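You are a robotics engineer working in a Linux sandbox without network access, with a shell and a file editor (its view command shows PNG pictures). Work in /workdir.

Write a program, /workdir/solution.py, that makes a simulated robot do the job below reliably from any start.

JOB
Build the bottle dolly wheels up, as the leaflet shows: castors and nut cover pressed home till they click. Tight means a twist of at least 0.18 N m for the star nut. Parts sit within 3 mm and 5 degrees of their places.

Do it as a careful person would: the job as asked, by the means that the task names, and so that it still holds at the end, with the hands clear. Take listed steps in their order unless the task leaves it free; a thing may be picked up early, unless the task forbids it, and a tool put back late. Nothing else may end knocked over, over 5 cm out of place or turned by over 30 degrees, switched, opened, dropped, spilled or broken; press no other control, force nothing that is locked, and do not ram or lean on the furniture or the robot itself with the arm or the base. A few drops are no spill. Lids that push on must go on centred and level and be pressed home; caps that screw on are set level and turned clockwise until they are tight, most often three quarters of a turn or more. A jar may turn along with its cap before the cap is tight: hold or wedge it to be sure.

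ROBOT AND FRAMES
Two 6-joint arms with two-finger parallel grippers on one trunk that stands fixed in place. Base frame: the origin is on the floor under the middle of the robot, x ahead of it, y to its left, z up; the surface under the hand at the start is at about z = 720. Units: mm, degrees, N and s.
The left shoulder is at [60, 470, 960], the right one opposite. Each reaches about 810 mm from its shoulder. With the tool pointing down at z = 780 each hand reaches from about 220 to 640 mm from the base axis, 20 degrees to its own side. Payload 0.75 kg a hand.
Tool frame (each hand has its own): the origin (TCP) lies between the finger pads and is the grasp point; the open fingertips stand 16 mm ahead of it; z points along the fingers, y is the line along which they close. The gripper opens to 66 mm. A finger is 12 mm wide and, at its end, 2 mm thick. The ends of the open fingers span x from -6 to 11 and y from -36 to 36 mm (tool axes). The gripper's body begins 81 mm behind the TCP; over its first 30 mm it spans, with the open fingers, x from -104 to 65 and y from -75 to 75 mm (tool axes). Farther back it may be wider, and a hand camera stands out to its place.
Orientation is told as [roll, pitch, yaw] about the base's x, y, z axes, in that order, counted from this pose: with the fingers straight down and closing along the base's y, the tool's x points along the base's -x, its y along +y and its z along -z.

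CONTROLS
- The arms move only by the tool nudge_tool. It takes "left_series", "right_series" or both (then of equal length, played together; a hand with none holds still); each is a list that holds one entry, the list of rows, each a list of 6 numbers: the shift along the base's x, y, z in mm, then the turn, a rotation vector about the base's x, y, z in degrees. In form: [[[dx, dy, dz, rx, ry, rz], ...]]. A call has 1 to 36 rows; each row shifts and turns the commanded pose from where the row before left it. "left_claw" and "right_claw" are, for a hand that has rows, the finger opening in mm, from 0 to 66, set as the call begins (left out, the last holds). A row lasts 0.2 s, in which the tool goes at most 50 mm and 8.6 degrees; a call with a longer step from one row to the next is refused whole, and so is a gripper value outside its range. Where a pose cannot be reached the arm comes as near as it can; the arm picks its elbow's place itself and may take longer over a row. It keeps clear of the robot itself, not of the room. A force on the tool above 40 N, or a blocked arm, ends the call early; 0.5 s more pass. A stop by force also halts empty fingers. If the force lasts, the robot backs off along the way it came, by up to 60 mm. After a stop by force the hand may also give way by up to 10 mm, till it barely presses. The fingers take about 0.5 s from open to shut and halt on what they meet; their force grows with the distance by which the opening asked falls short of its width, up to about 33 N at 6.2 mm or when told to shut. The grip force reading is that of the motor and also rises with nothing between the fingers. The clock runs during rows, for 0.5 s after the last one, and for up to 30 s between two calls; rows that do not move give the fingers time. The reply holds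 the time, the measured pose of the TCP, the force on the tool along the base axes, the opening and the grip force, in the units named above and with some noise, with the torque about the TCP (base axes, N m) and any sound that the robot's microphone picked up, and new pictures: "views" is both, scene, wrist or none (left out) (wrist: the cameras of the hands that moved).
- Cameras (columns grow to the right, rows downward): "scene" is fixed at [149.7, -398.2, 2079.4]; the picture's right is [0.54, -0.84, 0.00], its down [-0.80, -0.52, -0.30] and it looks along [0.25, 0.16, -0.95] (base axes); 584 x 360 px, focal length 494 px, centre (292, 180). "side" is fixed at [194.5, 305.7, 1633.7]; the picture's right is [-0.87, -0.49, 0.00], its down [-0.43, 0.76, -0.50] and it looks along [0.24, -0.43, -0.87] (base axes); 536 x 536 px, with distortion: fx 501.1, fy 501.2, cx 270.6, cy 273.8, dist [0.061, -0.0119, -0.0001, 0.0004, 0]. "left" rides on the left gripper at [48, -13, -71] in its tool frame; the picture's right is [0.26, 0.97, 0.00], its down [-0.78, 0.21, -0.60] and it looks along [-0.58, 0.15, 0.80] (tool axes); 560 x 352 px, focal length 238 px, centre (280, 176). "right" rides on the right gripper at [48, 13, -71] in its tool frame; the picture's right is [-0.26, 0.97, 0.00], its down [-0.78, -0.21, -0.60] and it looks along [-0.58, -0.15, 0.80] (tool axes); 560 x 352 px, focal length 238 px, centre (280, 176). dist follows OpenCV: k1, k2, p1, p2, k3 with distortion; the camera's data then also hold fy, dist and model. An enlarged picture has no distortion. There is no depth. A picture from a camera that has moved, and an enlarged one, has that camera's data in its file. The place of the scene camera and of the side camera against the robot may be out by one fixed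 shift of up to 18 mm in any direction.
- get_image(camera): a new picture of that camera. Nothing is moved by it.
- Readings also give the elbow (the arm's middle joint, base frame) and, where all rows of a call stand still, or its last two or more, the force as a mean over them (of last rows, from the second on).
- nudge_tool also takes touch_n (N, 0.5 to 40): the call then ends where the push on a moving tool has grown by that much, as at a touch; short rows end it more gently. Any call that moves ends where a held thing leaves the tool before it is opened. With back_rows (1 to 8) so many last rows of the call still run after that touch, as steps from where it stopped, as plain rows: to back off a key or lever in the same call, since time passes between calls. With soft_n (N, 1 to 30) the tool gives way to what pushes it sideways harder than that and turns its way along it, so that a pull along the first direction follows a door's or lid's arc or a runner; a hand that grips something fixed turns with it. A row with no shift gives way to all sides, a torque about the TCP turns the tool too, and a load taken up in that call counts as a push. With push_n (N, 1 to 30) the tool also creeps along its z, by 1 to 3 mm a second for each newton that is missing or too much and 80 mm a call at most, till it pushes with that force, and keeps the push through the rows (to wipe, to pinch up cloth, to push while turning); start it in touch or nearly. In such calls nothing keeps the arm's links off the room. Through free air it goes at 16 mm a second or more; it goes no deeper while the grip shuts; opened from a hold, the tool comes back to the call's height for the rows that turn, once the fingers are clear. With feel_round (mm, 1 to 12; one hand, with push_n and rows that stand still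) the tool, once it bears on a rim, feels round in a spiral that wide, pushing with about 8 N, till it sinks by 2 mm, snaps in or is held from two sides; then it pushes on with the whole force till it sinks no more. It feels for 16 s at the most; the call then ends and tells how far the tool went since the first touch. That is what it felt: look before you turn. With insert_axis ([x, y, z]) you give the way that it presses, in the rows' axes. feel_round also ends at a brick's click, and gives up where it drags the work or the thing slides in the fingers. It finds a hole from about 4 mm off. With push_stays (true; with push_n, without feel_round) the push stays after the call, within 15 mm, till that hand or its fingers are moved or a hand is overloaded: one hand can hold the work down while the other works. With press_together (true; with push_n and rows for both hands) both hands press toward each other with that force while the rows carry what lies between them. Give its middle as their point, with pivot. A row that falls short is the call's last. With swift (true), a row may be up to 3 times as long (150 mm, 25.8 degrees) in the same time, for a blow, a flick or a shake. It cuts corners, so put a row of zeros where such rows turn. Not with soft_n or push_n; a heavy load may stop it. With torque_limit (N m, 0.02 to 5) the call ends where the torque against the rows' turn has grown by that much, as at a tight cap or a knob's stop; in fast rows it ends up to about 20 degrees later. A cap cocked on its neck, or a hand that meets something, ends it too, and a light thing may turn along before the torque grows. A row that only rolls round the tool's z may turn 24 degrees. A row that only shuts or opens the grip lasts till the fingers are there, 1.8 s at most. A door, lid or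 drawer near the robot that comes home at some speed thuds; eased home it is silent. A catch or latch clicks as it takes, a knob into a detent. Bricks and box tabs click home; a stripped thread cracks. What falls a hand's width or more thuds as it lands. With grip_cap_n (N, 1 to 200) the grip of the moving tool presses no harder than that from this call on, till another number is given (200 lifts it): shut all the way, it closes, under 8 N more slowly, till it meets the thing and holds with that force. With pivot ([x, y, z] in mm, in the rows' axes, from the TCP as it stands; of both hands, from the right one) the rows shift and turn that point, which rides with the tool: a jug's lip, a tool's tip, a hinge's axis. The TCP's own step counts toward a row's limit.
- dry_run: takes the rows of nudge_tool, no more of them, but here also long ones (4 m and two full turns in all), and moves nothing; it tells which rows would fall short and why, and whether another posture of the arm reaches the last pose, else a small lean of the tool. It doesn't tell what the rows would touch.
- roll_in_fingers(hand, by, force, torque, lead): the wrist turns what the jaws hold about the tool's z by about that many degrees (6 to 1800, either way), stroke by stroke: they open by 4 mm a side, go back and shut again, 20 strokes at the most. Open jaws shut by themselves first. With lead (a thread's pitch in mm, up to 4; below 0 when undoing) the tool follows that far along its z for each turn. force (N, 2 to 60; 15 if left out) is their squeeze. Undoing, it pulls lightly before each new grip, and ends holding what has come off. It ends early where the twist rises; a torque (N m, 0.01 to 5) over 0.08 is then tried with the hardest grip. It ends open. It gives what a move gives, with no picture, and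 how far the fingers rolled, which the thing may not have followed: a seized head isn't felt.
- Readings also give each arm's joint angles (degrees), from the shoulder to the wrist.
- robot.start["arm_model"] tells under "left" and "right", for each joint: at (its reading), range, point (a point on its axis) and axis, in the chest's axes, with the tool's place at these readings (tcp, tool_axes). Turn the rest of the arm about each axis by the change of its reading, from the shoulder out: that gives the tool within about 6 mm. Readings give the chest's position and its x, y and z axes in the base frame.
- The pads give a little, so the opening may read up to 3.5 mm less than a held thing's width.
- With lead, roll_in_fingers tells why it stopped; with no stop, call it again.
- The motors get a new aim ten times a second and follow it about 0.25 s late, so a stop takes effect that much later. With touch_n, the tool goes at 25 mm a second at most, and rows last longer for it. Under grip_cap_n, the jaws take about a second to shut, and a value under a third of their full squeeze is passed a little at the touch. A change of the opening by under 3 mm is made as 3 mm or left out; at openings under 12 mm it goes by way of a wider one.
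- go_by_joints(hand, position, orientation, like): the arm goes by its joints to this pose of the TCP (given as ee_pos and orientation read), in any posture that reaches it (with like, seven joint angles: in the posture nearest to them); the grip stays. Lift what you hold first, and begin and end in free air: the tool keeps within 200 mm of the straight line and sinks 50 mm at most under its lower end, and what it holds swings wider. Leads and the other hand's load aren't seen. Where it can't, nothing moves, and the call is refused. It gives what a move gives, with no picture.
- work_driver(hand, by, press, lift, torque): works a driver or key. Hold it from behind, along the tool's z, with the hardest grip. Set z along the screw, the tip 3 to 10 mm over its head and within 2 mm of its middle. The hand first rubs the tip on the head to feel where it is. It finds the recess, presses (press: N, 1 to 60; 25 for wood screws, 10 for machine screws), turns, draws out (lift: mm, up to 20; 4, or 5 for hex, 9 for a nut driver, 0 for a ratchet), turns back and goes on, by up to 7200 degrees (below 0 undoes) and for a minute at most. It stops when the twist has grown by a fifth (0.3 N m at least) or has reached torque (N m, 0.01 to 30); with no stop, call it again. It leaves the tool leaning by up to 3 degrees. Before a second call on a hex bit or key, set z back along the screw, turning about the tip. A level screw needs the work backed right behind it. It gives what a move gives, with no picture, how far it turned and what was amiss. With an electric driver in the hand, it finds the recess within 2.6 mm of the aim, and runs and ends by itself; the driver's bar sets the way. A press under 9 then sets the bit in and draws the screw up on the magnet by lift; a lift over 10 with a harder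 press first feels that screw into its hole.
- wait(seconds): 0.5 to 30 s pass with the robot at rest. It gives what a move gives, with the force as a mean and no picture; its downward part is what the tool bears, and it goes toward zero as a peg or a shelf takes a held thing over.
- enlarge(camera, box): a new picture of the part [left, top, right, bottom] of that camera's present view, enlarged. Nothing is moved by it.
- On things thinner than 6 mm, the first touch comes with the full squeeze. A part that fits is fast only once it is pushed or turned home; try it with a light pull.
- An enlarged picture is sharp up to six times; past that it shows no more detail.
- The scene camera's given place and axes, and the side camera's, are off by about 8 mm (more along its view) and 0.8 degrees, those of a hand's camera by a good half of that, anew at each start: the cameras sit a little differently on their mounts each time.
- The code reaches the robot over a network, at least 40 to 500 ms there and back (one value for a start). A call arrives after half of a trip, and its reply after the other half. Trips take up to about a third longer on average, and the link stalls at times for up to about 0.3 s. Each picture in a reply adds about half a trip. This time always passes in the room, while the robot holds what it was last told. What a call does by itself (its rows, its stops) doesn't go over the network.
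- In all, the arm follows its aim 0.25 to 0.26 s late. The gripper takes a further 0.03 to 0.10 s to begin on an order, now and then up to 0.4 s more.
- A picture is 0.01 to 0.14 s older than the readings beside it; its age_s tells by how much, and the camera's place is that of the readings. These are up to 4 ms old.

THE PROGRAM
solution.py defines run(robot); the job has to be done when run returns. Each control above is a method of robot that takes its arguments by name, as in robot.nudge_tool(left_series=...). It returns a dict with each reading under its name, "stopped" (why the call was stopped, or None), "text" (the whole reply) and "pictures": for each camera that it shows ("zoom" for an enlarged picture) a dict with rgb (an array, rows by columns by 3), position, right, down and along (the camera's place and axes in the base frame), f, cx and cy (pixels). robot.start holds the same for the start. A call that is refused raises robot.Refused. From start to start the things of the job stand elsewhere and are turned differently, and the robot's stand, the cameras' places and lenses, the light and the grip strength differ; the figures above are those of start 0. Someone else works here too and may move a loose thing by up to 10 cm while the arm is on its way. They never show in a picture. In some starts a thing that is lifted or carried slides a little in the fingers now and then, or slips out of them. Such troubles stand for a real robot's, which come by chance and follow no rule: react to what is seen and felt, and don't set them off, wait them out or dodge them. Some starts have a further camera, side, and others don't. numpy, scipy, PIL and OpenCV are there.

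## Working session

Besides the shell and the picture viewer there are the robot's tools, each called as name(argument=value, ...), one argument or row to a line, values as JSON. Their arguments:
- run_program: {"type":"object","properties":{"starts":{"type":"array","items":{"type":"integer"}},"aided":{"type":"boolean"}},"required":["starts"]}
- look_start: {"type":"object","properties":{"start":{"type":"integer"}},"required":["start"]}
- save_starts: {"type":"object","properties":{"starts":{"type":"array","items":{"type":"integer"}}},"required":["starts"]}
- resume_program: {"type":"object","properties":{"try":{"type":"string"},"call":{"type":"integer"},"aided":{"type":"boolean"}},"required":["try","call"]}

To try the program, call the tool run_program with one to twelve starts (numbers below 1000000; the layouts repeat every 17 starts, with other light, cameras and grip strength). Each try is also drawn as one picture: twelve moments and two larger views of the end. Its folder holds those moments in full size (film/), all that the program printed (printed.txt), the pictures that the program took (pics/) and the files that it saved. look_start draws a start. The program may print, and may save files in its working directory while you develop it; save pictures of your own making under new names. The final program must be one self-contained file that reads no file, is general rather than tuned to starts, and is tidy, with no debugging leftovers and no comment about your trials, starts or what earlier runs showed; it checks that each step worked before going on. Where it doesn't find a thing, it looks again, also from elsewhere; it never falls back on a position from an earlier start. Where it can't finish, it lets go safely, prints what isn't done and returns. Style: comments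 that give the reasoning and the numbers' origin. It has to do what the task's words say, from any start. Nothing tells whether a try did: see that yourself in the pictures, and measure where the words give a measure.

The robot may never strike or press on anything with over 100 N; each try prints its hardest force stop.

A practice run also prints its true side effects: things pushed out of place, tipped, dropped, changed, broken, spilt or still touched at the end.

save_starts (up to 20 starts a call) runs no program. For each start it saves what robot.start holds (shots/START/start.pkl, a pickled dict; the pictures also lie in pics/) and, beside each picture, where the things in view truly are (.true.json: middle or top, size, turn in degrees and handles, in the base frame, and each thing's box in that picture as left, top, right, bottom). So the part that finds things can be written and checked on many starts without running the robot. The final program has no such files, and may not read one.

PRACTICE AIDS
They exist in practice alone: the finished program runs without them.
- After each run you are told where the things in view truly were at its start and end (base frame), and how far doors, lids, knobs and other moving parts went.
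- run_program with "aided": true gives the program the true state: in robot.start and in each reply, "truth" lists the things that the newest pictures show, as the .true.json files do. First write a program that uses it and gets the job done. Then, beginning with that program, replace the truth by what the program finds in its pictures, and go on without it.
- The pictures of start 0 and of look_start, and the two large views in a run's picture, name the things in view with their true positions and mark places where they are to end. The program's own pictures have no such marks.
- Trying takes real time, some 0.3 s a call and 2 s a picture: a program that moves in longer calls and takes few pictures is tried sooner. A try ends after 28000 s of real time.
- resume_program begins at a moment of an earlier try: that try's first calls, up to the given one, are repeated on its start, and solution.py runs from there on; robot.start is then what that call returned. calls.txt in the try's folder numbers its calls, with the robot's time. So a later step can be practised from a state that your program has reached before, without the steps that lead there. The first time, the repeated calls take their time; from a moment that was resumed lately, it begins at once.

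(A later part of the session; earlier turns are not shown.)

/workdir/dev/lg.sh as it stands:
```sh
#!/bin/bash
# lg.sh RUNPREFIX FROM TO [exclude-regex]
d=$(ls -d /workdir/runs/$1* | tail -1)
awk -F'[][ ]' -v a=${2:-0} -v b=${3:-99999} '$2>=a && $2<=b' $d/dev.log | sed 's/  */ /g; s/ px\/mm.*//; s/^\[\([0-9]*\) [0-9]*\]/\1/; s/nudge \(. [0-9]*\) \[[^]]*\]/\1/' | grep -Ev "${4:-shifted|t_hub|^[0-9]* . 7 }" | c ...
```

View /workdir/view/a.png

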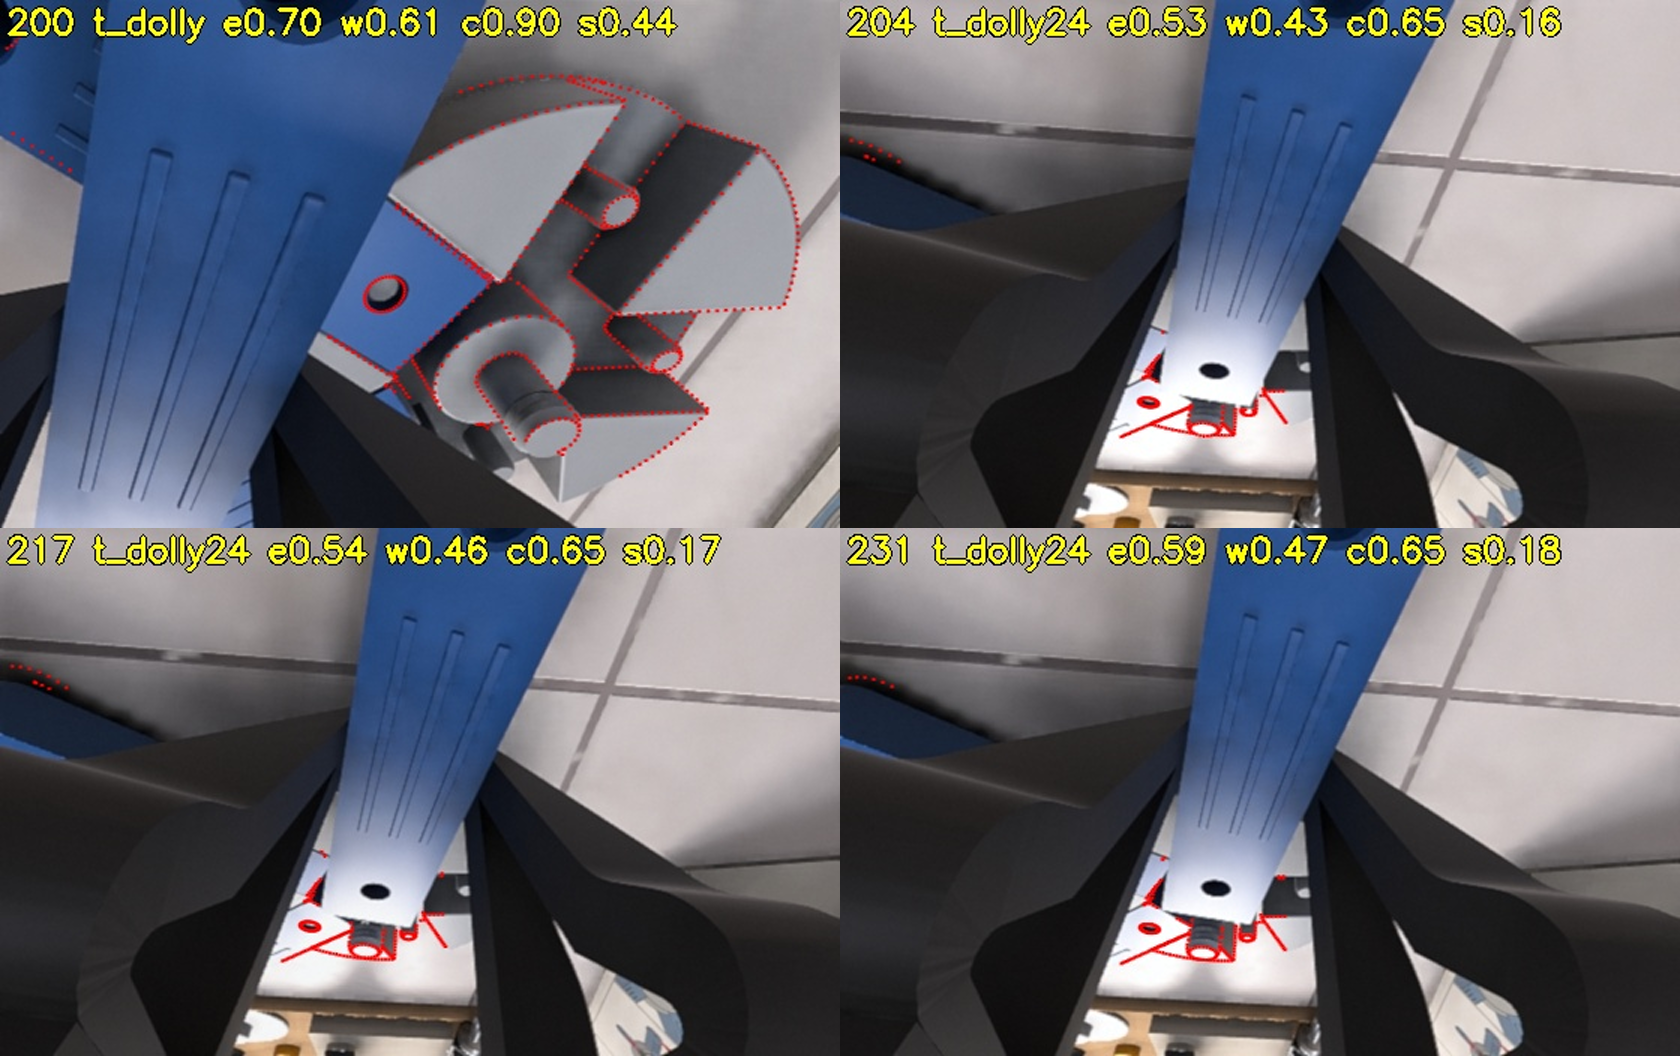

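```bash
cd /workdir; cat src/k_job.py; grep -n "def convincing" -A12 src/*.py; grep -n "GOOD_VIEW\|GLIMPSE" src/*.py | head -30
```

```text
# ---------------------------------------------------------------------------------------------
# The job, in the leaflet's order. Each step starts from whatever state it finds, so that it can
# simply be called again after a setback.
# ---------------------------------------------------------------------------------------------

PARTS = {ARM: 5, PLATE: 1, NUT: 1, COVER: 1, CASTOR: 5}
PITCH = 2.5  # of the stud's thread, as measured
TIGHT = 0.27  # N m: half as much again as the task asks, for the error of the reading


class Job(Builder):
    def __init__(self, robot):
        super().__init__(robot)
        # An arm enters between the hub's wedges, whose tops are 21.4 above the slot's floor; it may
        # hang 2.5 lower than it seems. The nut sinks by only 1.5 before its thread holds it up, so it
        # has to be well centred instead.
        self.seats = [Seat(ARM, self.hub, pose(axes=rz(72 * k)) @ pose([ARM_RADIUS, 0, 0]), 24, 16.5,
                           point=(-46.2, 0, 5.2), give=0.7) for k in range(5)]
        self.seats += [Seat(PLATE, self.hub, pose(DECK * UP), 24, 19.8),
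                       Seat(NUT, self.hub, pose((DECK + 15) * UP), 9, 10, slack=1.7)]
        self.vacated = []  # places in the tray that arms have left
        self.threaded = False  # whether the nut may be fast on the stud

    def free(self, kind):
        return [seat for seat in self.seats if seat.kind is kind and not seat.part]

    def take_stock(self):
        """Finds the castor tray with its parts, and the arm tray. The arms wait for the left hand."""
        self.search(RACK, 1, [(430, -380, 170)])
        self.search(TRAY, 1, [(430, 230, 170)])
        rack = self.all(RACK)[0]
        for kind in (PLATE, NUT, COVER):
            self.search(kind, 1, [(*rack.centre[:2], 140)])
        # Fallen castors have rolled round the block.
        self.search(CASTOR, 5, [(*place(rack.pose, (x, y, 0))[:2], 115) for x in (160, -60) for y in (110, -110)])
        self.floor = TABLE
        self.place_wall()

    def place_wall(self):
        """The leaflet stands behind the castor tray and whatever lies beyond it."""
        rack, = self.all(RACK)
        far = max(place(inv(rack.pose) @ t.pose, t.shape.hull)[:, 0].max() for t in [rack] + self.all(CASTOR))
        self.wall = rack.pose @ pose([far + 12, 60, 0])

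    def find_again(self, thing):
        """Finds a thing that was dropped or moved. Someone else moves a thing by 10 cm at the most."""
        near = [(*thing.centre[:2], 130)]
        if thing is self.dolly:
            others = [t for t in self.things if t is not thing]
            self.things = list(others)
            try:
                self.search(thing.kind, 1, near)
                thing.pose = thing.kind.nearest_twin(self.things[-1].pose, thing.pose)
            finally:
                self.things = others + [thing]
            return
        hand = min((h for h in (self.left, self.right) if not h.load), key=lambda h: np.linalg.norm(h.tool[:3, 3] - thing.centre))
        for seat in self.free(thing.kind):  # it may have fallen onto its seat
            if np.linalg.norm(self.misfit(thing, seat)[:2]) < 12:
                thing.pose = self.target(seat, thing.pose)
                thing.stray = True
                if self.inspect(hand, thing, thorough=True):
                    return
        if thing in self.things:
            self.things.remove(thing)
        known = self.all(thing.kind)
        self.search(thing.kind, PARTS[thing.kind] - len(self.mounted(thing.kind)), near)
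        for found in self.all(thing.kind):
            found.stray |= found not in known

    def site_hub(self, turn=None):
        """Moves the bare hub to the best spot, with this turn or with any."""
        hand, hub, spot = self.right, self.dolly, self.best_spot()
        if turn is None and not hand.load and np.linalg.norm(spot - hub.pose[:3, 3]) < 12:
            return
        turns = range(-60, 61, 15) if turn is None else wrap(turn, 72) + np.array([0, -72, 72])
        self.move(hand, [hub], BY_STUD, [pose(spot, rz(heading(hub.pose[:3, 0]) + t)) for t in turns])
        if not self.inspect(hand, hub):
            raise Lost(hub)

    def bearing(self, hand, seat):
        """How far round the dolly a seat is from facing a hand's shoulder."""
        centre = self.dolly.pose[:3, 3]
        return wrap(heading(self.target(seat)[:3, 3] - centre) - heading(SHOULDERS[hand.side] - centre))

    def effort(self, hand, seat, grips, frame):
        """How strained a hand is at a seat when the dolly has the pose frame: with its load, or
        else with the best of these grips."""
        tools, costs = (inv(hand.hold)[None], 0) if hand.load else (grips.tools, grips.costs)
        turns = (0,) if seat.kind.repeats == 1 else np.arange(0, 360, 30)
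        ends = frame @ seat.bearer.pose @ seat.at @ pose(axes=rz(turns))[:, None] @ tools
        # It is cramped by the robot's deck on the one side, and by the leaflet on the other.
        leaflet = (inv(self.wall @ pose(axes=ry(WALL_LEAN))) @ ends)[..., 0, :] @ np.c_[PALM.hull, [1] * len(PALM.hull)].T
        cramped = (np.maximum(260 - ends[..., 0, 3], 0) + 2 * np.maximum(leaflet.max(-1) + 15, 0)) / 8
        return np.min(hand.strain(ends) + hand.strain(shifted(ends, 50 * UP)) + cramped + costs)

    def swing_dolly(self, turn):
        """Slides the dolly to its best spot and turns it by up to this much. It is taken by an arm
        or, if none is in reach, by the stud, which may slip in the fingers."""
        dolly = self.dolly
        by_arm = Grips(30, 44, [(arm.pose @ tool, cost) for arm in self.mounted(ARM)
                                for tool, cost in zip(BY_WAIST.tools, BY_WAIST.costs)])
        for grips, most in [(by_arm, 108), (by_arm, 72), (BY_STUD, 108), (by_arm, 36)]:
            if grips is BY_STUD and self.mounted(PLATE):
                continue
            goal = pose(self.best_spot(), rz(np.clip(turn, -most, most)) @ dolly.pose[:3, :3])
            choices = [(self.choose(hand, dolly, grips, [goal]), hand) for hand in (self.left, self.right) if not hand.load]
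            for _, hand in sorted((c for c in choices if c[0]), key=lambda c: c[0][0]):
                self.park(self.other(hand))
                self.grasp(hand, [dolly], grips, [goal])
                hand.load = None
                self.slide(hand, goal, 2 if grips is BY_STUD else -2)
                self.let_go(hand)
                if not self.inspect(hand, dolly):
                    raise Lost(dolly)
                return
        raise Setback('the dolly cannot be turned')

    def offer(self, hand, kind, grips):
        """The free seat that a hand can best fill. The dolly is moved if there is none, or if it has
        got so near to other things that an arm might come to lie on them."""
        seats = self.free(kind)
        for seat in seats:
            if any(self.engaged(thing, seat) for thing in self.all(kind)):
                return seat
        for attempt in range(5):
            efforts = [self.effort(hand, seat, grips, self.dolly.pose) for seat in seats]
            spot, axes = self.best_spot(), self.dolly.pose[:3, :3]
            least, turn = min((abs(turn) / 150 + self.effort(hand, seat, grips, pose(spot, rz(turn) @ axes)), turn)
                              for turn in range(-180, 180, 6) for seat in seats)
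            crowded = kind is ARM and self.leeway(self.dolly.pose[:3, 3]) < min(self.leeway(spot), 10) - 6
            if min(efforts) < max(1.4, least + 0.5) and (attempt or not crowded):
                return seats[np.argmin(efforts + np.abs([self.bearing(hand, seat) for seat in seats]) / 1000)]
            if self.mounted(ARM):
                self.swing_dolly(turn)
            else:
                self.site_hub(turn)
        raise Setback(f'no seat for the {kind.name} is in reach')

    def fetch(self, hand, seat, grips, things=None):
        """Gets a part for a seat into the fingers. One that is part way onto its seat is taken
        where it is."""
        if not hand.load:
            self.park(self.other(hand))
            things = [t for t in self.all(seat.kind) if self.engaged(t, seat)] or things or self.all(seat.kind)
            turns = (0,) if seat.kind.repeats == 1 else range(0, 360, 30)
            self.grasp(hand, things, grips, [self.target(seat) @ pose(axes=rz(turn)) for turn in turns])
            if not self.engaged(hand.load, seat):
                self.vacated += [hand.load.pose] * (seat.kind is ARM)
                self.lift(hand)

    def bring_nearer(self, hand):
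        """Moves an arm that is too far off for a proper grip to a place that another has left."""
        places = [where for where in self.vacated if self.vacant(ARM.shape, where, hand.load)]
        if not places:
            raise Setback('no arm is in reach')
        self.move(hand, self.all(ARM), ANYHOW, places[:2])

    def lay_arm(self):
        """Lays an arm on its peg, and with it turns the hub so that the next slot is in reach."""
        hand = self.left
        if hand.load and hand.grips is ANYHOW:
            self.bring_nearer(hand)
        seat = self.offer(hand, ARM, BY_SIDES)
        try:
            self.fetch(hand, seat, BY_SIDES)
        except NoGrip:
            self.bring_nearer(hand)
            self.fetch(hand, seat, BY_SIDES)
        arm, seat = hand.load, self.offer(hand, ARM, BY_SIDES)
        self.insert(hand, seat, self.target(seat), short=1.5)
        self.lower(hand, seat)
        turns = [self.bearing(hand, other) for other in self.free(ARM) if other is not seat]
        turn = min(turns, key=abs) if turns else 0
        spot, grip = self.best_spot(), inv(self.dolly.pose) @ hand.tool
        goals = [pose(spot, rz(np.clip(turn, -rest, rest) - turn) @ self.dolly.pose[:3, :3]) for rest in range(36, 110, 6)]
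        for goal in [goal for goal in goals if hand.strain(goal @ grip) < 1.5][:1]:
            self.slide(hand, goal)
        self.let_go(hand)
        self.confirm(hand, arm, seat)
        self.seats.append(Seat(CASTOR, seat.part, pose([SOCKET_X, 0, DECK - STEM]), STEM + 2, STEM - 4.5, 6.5))

    def lay_plate(self):
        hand = self.right
        seat = self.offer(hand, PLATE, BY_BOSS)
        if not hand.load:
            # The plate will hide the hub, which is then known only by the arms. These have shifted on
            # their pegs as the dolly was turned.
            self.park(self.left)
            self.survey(hand)
        self.fetch(hand, seat, BY_BOSS)
        plate = hand.load
        self.insert(hand, seat, self.handiest(hand, seat))
        self.lower(hand, seat)
        self.let_go(hand)
        self.confirm(hand, plate, seat)

    def twist(self, hand, seat, span, push):
        """Turns the held nut clockwise by up to span, lets go, and returns whether it got tight. The
        hand bears down, so that friction holds the dolly. A nut that runs free reads up to 0.19 N m, the
        wrist's friction. Once it is down the torque grows by 0.03 N m a degree, and at 0.5 N m the dolly
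        turns along or the nut is squeezed out of the fingers; so the last steps are small."""
        axis, tool, height = self.target(seat)[:3, 3], hand.tool, self.misfit(hand.load, seat)[2]
        angle, torques, twists = 0, [0.15], np.zeros(1)
        try:
            while angle < span:
                step = 6 if twists[-1] > 0.12 else 10 if height - PITCH * angle / 360 < 1.6 else 40
                angles = np.linspace(angle, min(angle + step, span), 2 + step // 10)
                path = [shifted(turned(tool, -a * UP, axis), -PITCH * a / 360 * UP) for a in angles]
                hand.check(hand.press(path, push + 4 * np.sum(twists[-3:] > 0.12), pace=20))
                angle, torques = angles[-1], torques + [hand.moment[2]]
                twists = np.array(torques) - min(np.median(torques), 0.15)
                if max(twists[-2:].min(), twists[-1] - 0.08) > TIGHT:
                    return True
            return False
        finally:
            if hand.load:
                self.let_go(hand, 25)

    def screw_nut(self):
        hand, (nut,), (seat,) = self.right, self.all(NUT), self.free(NUT)
        if self.threaded:  # lifting the nut would lift the dolly, so looks have to show that it is loose
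            self.survey(hand)
            if not self.inspect(hand, nut):
                raise Lost(nut)
            self.threaded = np.linalg.norm(self.misfit(nut, seat)[:2]) < 6
        if not self.threaded:
            # A nut that lay near the robot is held aslant. Its thread is only started that way.
            self.fetch(hand, self.offer(hand, NUT, UPRIGHT), BY_FLANGE)
            self.insert(hand, seat, self.handiest(hand, seat, -140))
            self.threaded = True
            self.twist(hand, seat, 60, 9)
        for stroke in range(7):  # it takes three turns, and the wrist makes nearly one at a time
            rolls = hand.joints(nut.pose @ UPRIGHT.tools)[:, 5]
            wound_back = UPRIGHT.only(zip(UPRIGHT.tools, np.abs(rolls + 155) / 20))
            self.grasp(hand, [nut], wound_back)
            self.measure_hold(hand)
            if not self.sight(hand, seat):
                self.let_go(hand)
                raise Lost(self.dolly)
            off = self.misfit(nut, seat)
            if np.linalg.norm(off[:2]) > 6 or stroke > 1 and off[2] > 6:  # two strokes take it from 8 to 3.5
                self.threaded = False
                self.let_go(hand)
                raise Setback('the star nut has not caught the thread')
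            if self.twist(hand, seat, 160 - hand.q[5], 16):
                self.confirm(hand, nut, seat)
                self.seats.append(Seat(COVER, seat.part, pose(14.5 * UP), 6.5, 4.3, slack=2.5))
                return
        raise Setback('the star nut does not get tight')

    def snap_in(self, hand, seat):
        """Puts the load on its seat and presses it home: in the fingers or, if it slides in them, from
        above. The click tells that it is home."""
        part, tips = hand.load, ON_TOP[seat.kind]
        self.insert(hand, seat, self.handiest(hand, seat))
        self.bear_on(hand, seat, inv(hand.hold))
        if not hand.clicked:
            hand.relax()
            self.measure_hold(hand)
            if not self.sight(hand, seat) or np.linalg.norm(self.misfit(part, seat)[:2]) > max(seat.slack, 5):
                self.lift(hand, 25)
                raise Setback(f'the {part.kind.name} has missed its seat')
            self.let_go(hand)
            part.pose = shifted(self.target(seat, part.pose), seat.entered / 2 * UP)
            if not self.inspect(hand, part) or not self.sight(hand, seat):
                raise Lost(part)
            choice = self.engaged(part, seat) and self.choose(hand, part, tips)
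            if choice:
                self.reach_for(hand, part, tips, choice[1])
                hand.shift(-TIP_GAP * UP, pace=2.5)
                self.bear_on(hand, seat, backed(choice[1], -TIP_GAP))
        if hand.clicked:
            self.count_in(part, seat, self.target(seat, part.pose))
        self.let_go(hand)
        if not seat.part:
            raise Setback(f'the {part.kind.name} does not click')

    def fit_cover(self):
        hand = self.right
        seat = self.offer(hand, COVER, UPRIGHT)
        try:
            self.fetch(hand, seat, BY_RIM)
        except NoGrip:
            self.drag(hand, *self.all(COVER), BY_RIM)
            self.fetch(hand, seat, BY_RIM)
        self.snap_in(hand, seat)

    def clearings(self, hand, thing):
        """Spots where a hand can get at a thing from all sides, the best first. For the left hand they
        are in the arm tray; for the right hand on the castors' block or in the other half of that tray."""
        if hand is self.left:
            tray, spots = self.all(TRAY)[0], box(range(-100, 101, 25), (-45, 0, 45), (TRAY_FLOOR,))
        else:
            tray, spots = self.all(RACK)[0], box((-50, -75, -100, 72), (-45, 0, 45), (TRAY_FLOOR,))
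            spots[spots[:, 0] > 0, 2] = BLOCK_TOP
        costs, spots = np.abs(spots[:, 1]) / 5, place(tray.pose, spots)
        costs += np.abs(spots[:, 0] - 390) / 2
        for other in self.all(CASTOR):
            costs += (other is not thing) * 3 * np.maximum(95 - np.linalg.norm(spots - other.centre, axis=1), 0)
        return list(spots[np.argsort(costs)])

    def rests(self, hand, castor):
        """Poses for a castor in the open. It can rest on an ear, on its back, or on its wheel and stem;
        the two nearest of these attitudes are offered."""
        spot = self.clearings(hand, castor)[0]
        rests = sorted((rx(90), rx(-90), ry(-94), ry(65)), key=lambda rest: -rest[2] @ castor.pose[2, :3])
        return [pose(spot - [*(axes @ castor.shape.centre)[:2], (castor.shape.hull @ axes[2]).min()], axes)
                for axes in yawed(30, rests[:2])]

    def urgency(self, castor):
        """First comes a castor that is part way into its socket. Next comes one that stands outside
        the block's holes, as it topples when the tray is jolted."""
        holes = place(self.all(RACK)[0].pose, [centre for centre, _, _ in RACK.model[1]])
        loose = castor.tilt < 30 and np.linalg.norm((holes - castor.pose[:3, 3])[:, :2], axis=1).min() > 15
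        return 100 if any(self.engaged(castor, seat) for seat in self.free(CASTOR)) else 6 * loose

    def underfoot(self, castor):
        """Whether a castor has fallen so near the dolly that each is in the other's way."""
        return castor.tilt > 30 and np.linalg.norm((castor.centre - self.dolly.centre)[:2]) < DOLLY_RADIUS + 50

    def next_castor(self):
        """The castor that is the least trouble, the hand that picks it up, its grips, and where it is
        to be laid first, if anywhere. One that lies is taken by its stem and passed to the other hand;
        if its stem is hard to get at, or it has fallen by the dolly, it is first moved into the open."""
        options = []
        for hand, castor in itertools.product((self.left, self.right), self.all(CASTOR)):
            for grips, trouble in [(BY_EARS, 0), (BY_STEM, 6)] + [(grips, 11) for grips in ROUGH]:
                trouble -= self.urgency(castor)
                if trouble < min((option[0] for option in options), default=np.inf):
                    rests = self.rests(hand, castor) if grips in ROUGH or castor.stray and self.underfoot(castor) else None
                    choice = self.choose(hand, castor, grips, rests)
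                    if choice:
                        options.append((choice[0] + trouble, castor, hand, grips, rests))
        if options:
            return min(options, key=lambda option: option[0])[1:]
        # One may have rolled beyond the place assumed for the leaflet, or behind the dolly's castors.
        self.place_wall()
        for castor in filter(self.underfoot, self.all(CASTOR)):
            castor.stray = True
            self.swing_dolly(24)
        raise NoGrip('no castor can be gripped as it lies')

    def fit_castor(self):
        holder = next((hand for hand in (self.left, self.right) if hand.load), None)
        castor, hand, grips, rests = (holder.load, holder, holder.grips, None) if holder else self.next_castor()
        if rests or grips in ROUGH:
            self.move(hand, [castor], grips, rests or self.rests(hand, castor))
            castor.stray, grips = False, BY_STEM
        fitter = hand if grips is BY_EARS else self.other(hand)
        seat = self.offer(fitter, CASTOR, self.usable(hand, castor, grips) if grips is BY_EARS and not holder else BY_EARS)
        if grips is BY_STEM:
            self.pick_up(hand, [castor], grips)
            self.hand_over(hand, BY_EARS, self.target(seat))
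        self.fetch(fitter, seat, BY_EARS, [castor])
        self.snap_in(fitter, self.offer(fitter, CASTOR, BY_EARS))

    def handiest(self, hand, seat, roll=0):
        """A seat's pose; for a round part, turned so that the wrist is nearest to a roll."""
        targets = self.target(seat) @ pose(axes=rz((0,) if seat.kind.repeats == 1 else np.arange(0, 360, 5)))
        tools = targets @ inv(hand.hold)
        return targets[np.argmin(hand.strain(tools) + np.abs(hand.joints(tools)[:, 5] - roll) / 100)]

    def persist(self, step, *arguments):
        """Tries a step till it works, finding again whatever gets lost on the way. A load with which
        it has failed twice is put down, to be taken afresh."""
        lost, failures = [], 0
        for attempts_left in range(9, -1, -1):
            try:
                while lost:
                    self.find_again(lost[-1])
                    lost.pop()
                if failures == 2:
                    failures = 0
                    self.withdraw(self.left if self.left.load else self.right)
                return step(*arguments)
            except (Setback, self.robot.Refused) as setback:
                if not attempts_left:
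                    raise
                if not isinstance(setback, Lost):
                    failures = failures + 1 if self.left.load or self.right.load else 0
                elif setback.thing not in lost:
                    lost.append(setback.thing)

    def add(self, kind, count):
        """Fits one more part of a kind, unless so many are on already."""
        steps = {ARM: self.lay_arm, PLATE: self.lay_plate, NUT: self.screw_nut, COVER: self.fit_cover,
                 CASTOR: self.fit_castor}
        if len(self.mounted(kind)) < count:
            steps[kind]()

    def work(self):
        self.persist(self.calibrate, self.right)
        self.persist(self.take_stock)
        self.persist(self.site_hub)
        self.persist(self.calibrate, self.left)
        self.persist(self.search, ARM, 5, [(*self.all(TRAY)[0].centre[:2], 140)])
        for kind, count in PARTS.items():
            for k in range(count):
                self.persist(self.add, kind, k + 1)

    def withdraw(self, hand):
        """Leaves a load on its seat or in a tray, and takes the hand out of the way."""
        thing = hand.load
        if thing and any(self.engaged(thing, seat) for seat in self.free(thing.kind)):
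            self.let_go(hand)
        elif thing:
            source = np.array([*thing.source[:2, 3], place(thing.source, thing.shape.hull)[:, 2].min()])
            spots = [source] if thing is self.dolly else self.clearings(hand, thing) + [source]
            if thing.kind is CASTOR:  # it cannot stand by itself, and needs room to topple
                spots = [spot for spot in spots if spot[2] < TABLE + BLOCK_TOP / 2][:1]
            turns = yawed(30, [rot(swing(hand.tool[:3, 2], -UP)) @ thing.pose[:3, :3]]) + [thing.source[:3, :3]]
            targets = [pose(spot - [0, 0, (thing.shape.hull @ axes[2]).min()], axes) for spot in spots for axes in turns]
            self.put_down(hand, [where for where in targets if self.vacant(thing.shape, where, thing)])
        self.park(hand)

    def clear_off(self, hand):
        """Frees a hand at the end. A load for which no place is found is lowered till it touches."""
        try:
            self.withdraw(hand)
        except (Setback, self.robot.Refused):
            if hand.load:
                hand.shift((TABLE - place(hand.load.pose, hand.load.shape.hull)[:, 2].min()) * UP, touch_n=10)
                self.let_go(hand)
            self.park(hand)


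def run(robot):
    job = Job(robot)
    try:
        job.work()
    except (Setback, robot.Refused) as setback:
        print('Cannot finish:', setback)
    for hand in (job.left, job.right):
        try:
            job.clear_off(hand)
        except (Setback, robot.Refused) as setback:
            print(f'The {hand.side} hand stays where it is:', setback)
    missing = [f'{count - len(job.mounted(kind))} x {kind.name}' for kind, count in PARTS.items()
               if len(job.mounted(kind)) < count]
    print('Not fitted: ' + ', '.join(missing) if missing else 'The dolly is built.')
src/g_look.py:21:def convincing(sighting, least_seen=LEAST_SEEN, bar=0.78):
src/g_look.py-22-    """Right fits bear out some 75 % of the edges, wrong ones 55 % at the most."""
src/g_look.py-23-    return sighting.edges + sighting.colour / 4 > bar and sighting.colour > 0.3 and sighting.seen > least_seen
src/g_look.py-24-
src/g_look.py-25-
src/g_look.py-26-class Lookout(Bench):
src/g_look.py-27-    def __init__(self, robot):
src/g_look.py-28-        super().__init__(robot)
src/g_look.py-29-        self.lens = dict(robot.start['pictures']['scene'])
src/g_look.py-30-        self.scene = camera_pose(self.lens)
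src/g_look.py-31-
src/g_look.py-32-    def overhead(self, points):
src/g_look.py-33-        """A picture from the scene camera, enlarged about these points."""
src/g_look.py:18:LEAST_SEEN, GOOD_VIEW, GLIMPSE = 0.25, 0.14, 0.008
src/j_dolly.py:73:            if whole.weakest > 0.6 or whole.seen < GLIMPSE / 2:
src/j_dolly.py:78:        if whole.seen > GOOD_VIEW:  # so many edges do not fit by chance, and glare may have bleached the arms
src/j_dolly.py:80:        if convincing(whole, GLIMPSE):
src/j_dolly.py:87:        return (convincing(self.track(hand, seat), GLIMPSE)
src/j_dolly.py:88:                or self.locate(hand, self.dolly) and convincing(self.track(hand, seat), GLIMPSE))
src/j_dolly.py:171:            if sighting.seen > GOOD_VIEW and not convincing(sighting, GLIMPSE):
```

```bash
cd /workdir; W=170 dev/lg.sh 055_start148 945 1000 | grep -v 'lined up' | head -150
```

```text
945 r 10 {'right_claw': 44.0} -> [281.6, -78.5, 797.2] F [0.6, 0.1, 2.2] M [-0.09, 0.05, -0.1] w 43.7 
946 fit#463 dolly e0.68 w0.63 c0.90 s0.50 [355.2 -92.8 762.5] yaw -116.6 tilt 1.0
947 r 8 -> [283.6, -77.4, 767.5] F [-0.5, -0.4, 1.7] M [-0.03, 0.04, 0.05] w 43.7 
948 r 8 -> [279.5, -77.7, 764.4] F [-0.4, -1.3, 1.2] M [-0.09, 0.05, 0.03] w 43.7 
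949 r 4 -> [280.1, -77.3, 743.4] F [0.1, 0.3, 1.1] M [-0.07, 0.06, 0.0] w 43.7 
950 r 2 -> [280.0, -77.6, 741.3] F [0.9, 0.7, 1.5] M [-0.04, 0.06, 0.05] w 43.7 
951 r 1 {'right_claw': 0.0} -> [280.0, -77.8, 741.2] F [0.8, 0.8, 5.0] M [-0.21, 0.14, 0.14] w 29.0 
951 > slide right
952 r 8 -> [290.7, -126.9, 741.5] F [-1.1, 4.2, 0.9] M [-0.53, -0.3, -0.35] w 29.0 
952 > let_go right
953 r 2 -> [290.7, -127.0, 741.5] F [-0.2, 0.8, -0.6] M [-0.31, -0.24, -0.03] w 29.0 
954 r 1 {'right_claw': 45.0} -> [290.7, -127.0, 741.5] F [1.3, 0.7, -0.8] M [0.04, -0.05, 0.03] w 45.1 
955 r 6 -> [288.8, -129.5, 784.5] F [-0.3, 0.0, -2.7] M [0.03, -0.06, -0.06] w 45.1 
956 r 9 {'right_claw': 66.0} -> [380.0, -156.0, 936.4] F [-0.2, -0.7, -2.8] M [0.03, -0.09, 0.05] w 66.0 
957 fit#464 dolly e0.71 w0.67 c0.93 s0.70 [367.6 -91.1 762.7] yaw -82.6 tilt 0.4
958 > grasp right
959 r 10 {'right_claw': 66.0} -> [458.6, -346.4, 817.3] F [0.2, -0.4, 1.2] M [0.01, 0.06, 0.05] w 66.0 
960 fit#465 castor e0.70 w0.66 c0.93 s0.99 [ 449.8 -306.1 747.1] yaw -49.3 tilt 63.8
961 fit#466 tray e0.75 w0.72 c0.96 s0.29 [ 302.5 -388.5 732.9] yaw 0.9 tilt 0.1
961 SETBACK the right hand finds no grip on the castor
961 > move right
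961 > grasp right
962 r 3 {'right_claw': 66.0} -> [453.5, -347.3, 824.0] F [5.1, 0.3, -2.7] M [0.01, -0.03, -0.01] w 66.0 
963 fit#467 castor e0.70 w0.65 c0.91 s0.98 [ 449.8 -305.9 747.1] yaw -49.5 tilt 63.7
964 fit#468 tray e0.79 w0.71 c0.96 s0.30 [ 302.7 -387.8 733.5] yaw 0.2 tilt 0.0
965 r 14 {'right_claw': 51.0} -> [462.8, -345.3, 816.9] F [0.0, 0.3, 2.4] M [-0.07, 0.06, 0.01] w 51.1 
966 fit#469 castor e0.66 w0.64 c0.94 s0.97 [ 450.8 -305.8 746.7] yaw -49.5 tilt 64.0
967 r 8 -> [456.8, -341.2, 787.5] F [0.1, -0.7, 1.2] M [-0.07, 0.04, 0.03] w 51.1 
968 r 8 -> [455.7, -340.2, 786.6] F [-0.4, 0.0, 2.3] M [-0.02, 0.03, 0.01] w 51.1 
969 r 5 -> [448.7, -335.5, 762.3] F [0.1, -0.6, 2.5] M [-0.05, 0.07, -0.02] w 51.1 
970 r 1 {'right_claw': 0.0} -> [448.3, -335.3, 761.9] F [-1.4, -0.6, 1.5] M [0.03, 0.02, -0.01] w 38.6 
971 r 8 -> [448.1, -336.2, 800.1] F [0.3, 0.4, -3.4] M [0.08, -0.07, 0.03] w 38.6 
972 fit#470 castor e0.29 w0.26 c0.58 s0.89 [ 450.8 -305.3 785.8] yaw -53.9 tilt 63.7
972 fit#471 castor e0.28 w0.24 c0.57 s0.88 [ 450. -305.2 785.6] yaw -52.8 tilt 64.2
972 > put_down right
973 r 10 -> [399.0, -399.2, 812.9] F [-5.1, -2.5, 1.2] M [0.08, -0.06, -0.02] w 38.6 
974 r 8 -> [400.6, -399.9, 811.1] F [-3.4, 0.4, 32.2] M [-0.32, 0.58, -0.12] w 38.6 
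975 TEXT stops so far: 1, the hardest at 42 N
975 TEXT stopped in row 6 (right hand): the force on the tool passed its limit at 42 N (the readings are from after the stop); the commanded pose is now the measured one
975 r 8 -> [402.8, -397.6, 811.3] F [4.0, 3.0, 2.5] M [0.1, -0.1, -0.02] w 38.6 stopped in row 6 (right hand): the force on the tool passed its limit at 42 N (the reading
975 SETBACK the right hand was stopped: stopped in row 6 (right hand): the force on the tool passed its limit at 42 N (the readings are from after the stop); the commande
975 > move right
975 > put_down right
976 TEXT stops so far: 1, the hardest at 42 N
976 r 1 -> [398.5, -400.5, 816.7] F [5.0, 2.7, -3.1] M [-0.07, 0.05, -0.05] w 38.6 
977 TEXT stops so far: 1, the hardest at 42 N
977 r 8 -> [400.8, -401.7, 810.4] F [-4.8, -0.2, 26.3] M [-0.24, 0.34, -0.08] w 38.6 
978 TEXT stops so far: 2, the hardest at 42 N
978 TEXT stopped in row 7 (right hand): the force on the tool passed its limit at 40 N (the readings are from after the stop); the commanded pose is now the measured one
978 r 12 -> [396.2, -395.5, 801.4] F [2.1, 1.4, -3.3] M [0.05, -0.07, -0.03] w 38.4 stopped in row 7 (right hand): the force on the tool passed its limit at 40 N (the rea
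978 SETBACK the right hand was stopped: stopped in row 7 (right hand): the force on the tool passed its limit at 40 N (the readings are from after the stop); the commande
978 > withdraw right
978 > put_down right
979 TEXT stops so far: 2, the hardest at 42 N
979 r 12 -> [300.4, -385.4, 810.2] F [-0.3, 0.8, 1.4] M [-0.01, 0.06, -0.03] w 38.2 
980 TEXT stops so far: 2, the hardest at 42 N
980 r 8 -> [333.5, -371.0, 803.4] F [5.1, 5.5, 30.9] M [0.21, 0.1, -0.16] w 38.2 
981 TEXT stops so far: 2, the hardest at 42 N
981 r 9 -> [272.1, -399.2, 758.2] F [-4.7, -0.6, 22.9] M [-0.11, 0.17, -0.01] w 38.2 
982 TEXT stops so far: 2, the hardest at 42 N
982 r 9 -> [298.4, -384.4, 771.4] F [-1.7, 0.4, 8.7] M [0.03, 0.04, 0.04] w 38.2 
983 TEXT stops so far: 2, the hardest at 42 N
983 r 4 -> [296.9, -384.3, 768.8] F [-8.0, -0.6, 25.3] M [0.06, -0.05, 0.08] w 38.2 
983 > let_go right
984 TEXT stops so far: 2, the hardest at 42 N
984 r 4 -> [305.0, -383.9, 776.6] F [0.7, 0.7, -2.4] M [-0.03, 0.05, 0.0] w 38.2 
984 SETBACK the castor has come off its support
984 > move right
984 > put_down right
985 TEXT stops so far: 2, the hardest at 42 N
985 r 9 -> [403.9, -376.8, 824.9] F [-2.0, -2.5, 0.7] M [0.08, 0.09, 0.07] w 38.2 
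986 TEXT stops so far: 2, the hardest at 42 N
986 r 8 -> [405.5, -374.8, 808.0] F [-3.0, 0.7, 13.3] M [-0.21, -0.01, 0.0] w 38.2 
987 TEXT stops so far: 2, the hardest at 42 N
987 r 8 -> [389.8, -375.8, 788.6] F [-4.6, 2.1, 10.4] M [-0.22, -0.16, 0.02] w 38.2 
988 TEXT stops so far: 2, the hardest at 42 N
988 r 8 -> [390.9, -383.1, 789.3] F [-6.4, -0.8, 10.9] M [-0.05, -0.21, -0.03] w 38.2 
989 TEXT stops so far: 2, the hardest at 42 N
989 r 8 -> [391.9, -379.1, 789.1] F [-5.1, -1.2, 9.0] M [-0.07, -0.16, 0.01] w 38.2 
990 TEXT stops so far: 2, the hardest at 42 N
990 r 4 -> [392.5, -375.9, 782.3] F [-3.5, 0.4, 10.7] M [-0.19, -0.22, -0.04] w 38.2 
990 > let_go right
991 TEXT stops so far: 2, the hardest at 42 N
991 r 3 -> [393.4, -375.4, 782.1] F [-1.1, -0.3, 0.4] M [0.01, -0.06, -0.08] w 38.0 
992 TEXT stops so far: 2, the hardest at 42 N
992 r 1 {'right_claw': 54.6} -> [393.9, -375.2, 782.0] F [0.3, 1.5, -1.4] M [-0.05, 0.04, -0.06] w 55.0 
993 TEXT stops so far: 2, the hardest at 42 N
993 > grasp right
994 TEXT stops so far: 2, the hardest at 42 N
994 r 18 {'right_claw': 66.0} -> [351.0, -415.0, 843.8] F [1.1, 0.7, 1.7] M [0.0, 0.04, -0.02] w 66.0 
995 fit#472 castor e0.17 w0.13 c0.68 s0.86 [ 388.2 -377.6 754.4] yaw 32.7 tilt 0.1
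995 fit#473 castor e0.24 w0.20 c0.60 s1.00 [ 392.4 -381.4 764.7] yaw 7.8 tilt 56.2
995 fit#474 castor e0.71 w0.69 c0.74 s0.96 [ 394.6 -383.4 762.4] yaw 78.0 tilt 89.9
996 fit#475 tray e0.58 w0.56 c0.97 s0.47 [ 309.4 -392.9 732.5] yaw -0.8 tilt 0.2
997 TEXT stops so far: 2, the hardest at 42 N
997 r 36 {'right_claw': 28.0} -> [425.6, -401.8, 821.1] F [-2.9, -1.2, 1.2] M [0.08, -0.08, -0.07] w 28.1 
998 TEXT stops so far: 2, the hardest at 42 N
998 r 3 {'right_claw': 28.0} -> [428.9, -401.5, 821.0] F [-4.1, -1.2, 0.3] M [0.06, -0.08, -0.1] w 28.1 
999 fit#476 castor e0.64 w0.62 c0.92 s0.71 [ 395.1 -383. 761.6] yaw 78.0 tilt 90.4
1000 TEXT stops so far: 2, the hardest at 42 N
1000 r 8 -> [424.8, -404.7, 793.7] F [-1.3, -0.9, 1.2] M [-0.01, 0.06, 0.0] w 28.1 
```

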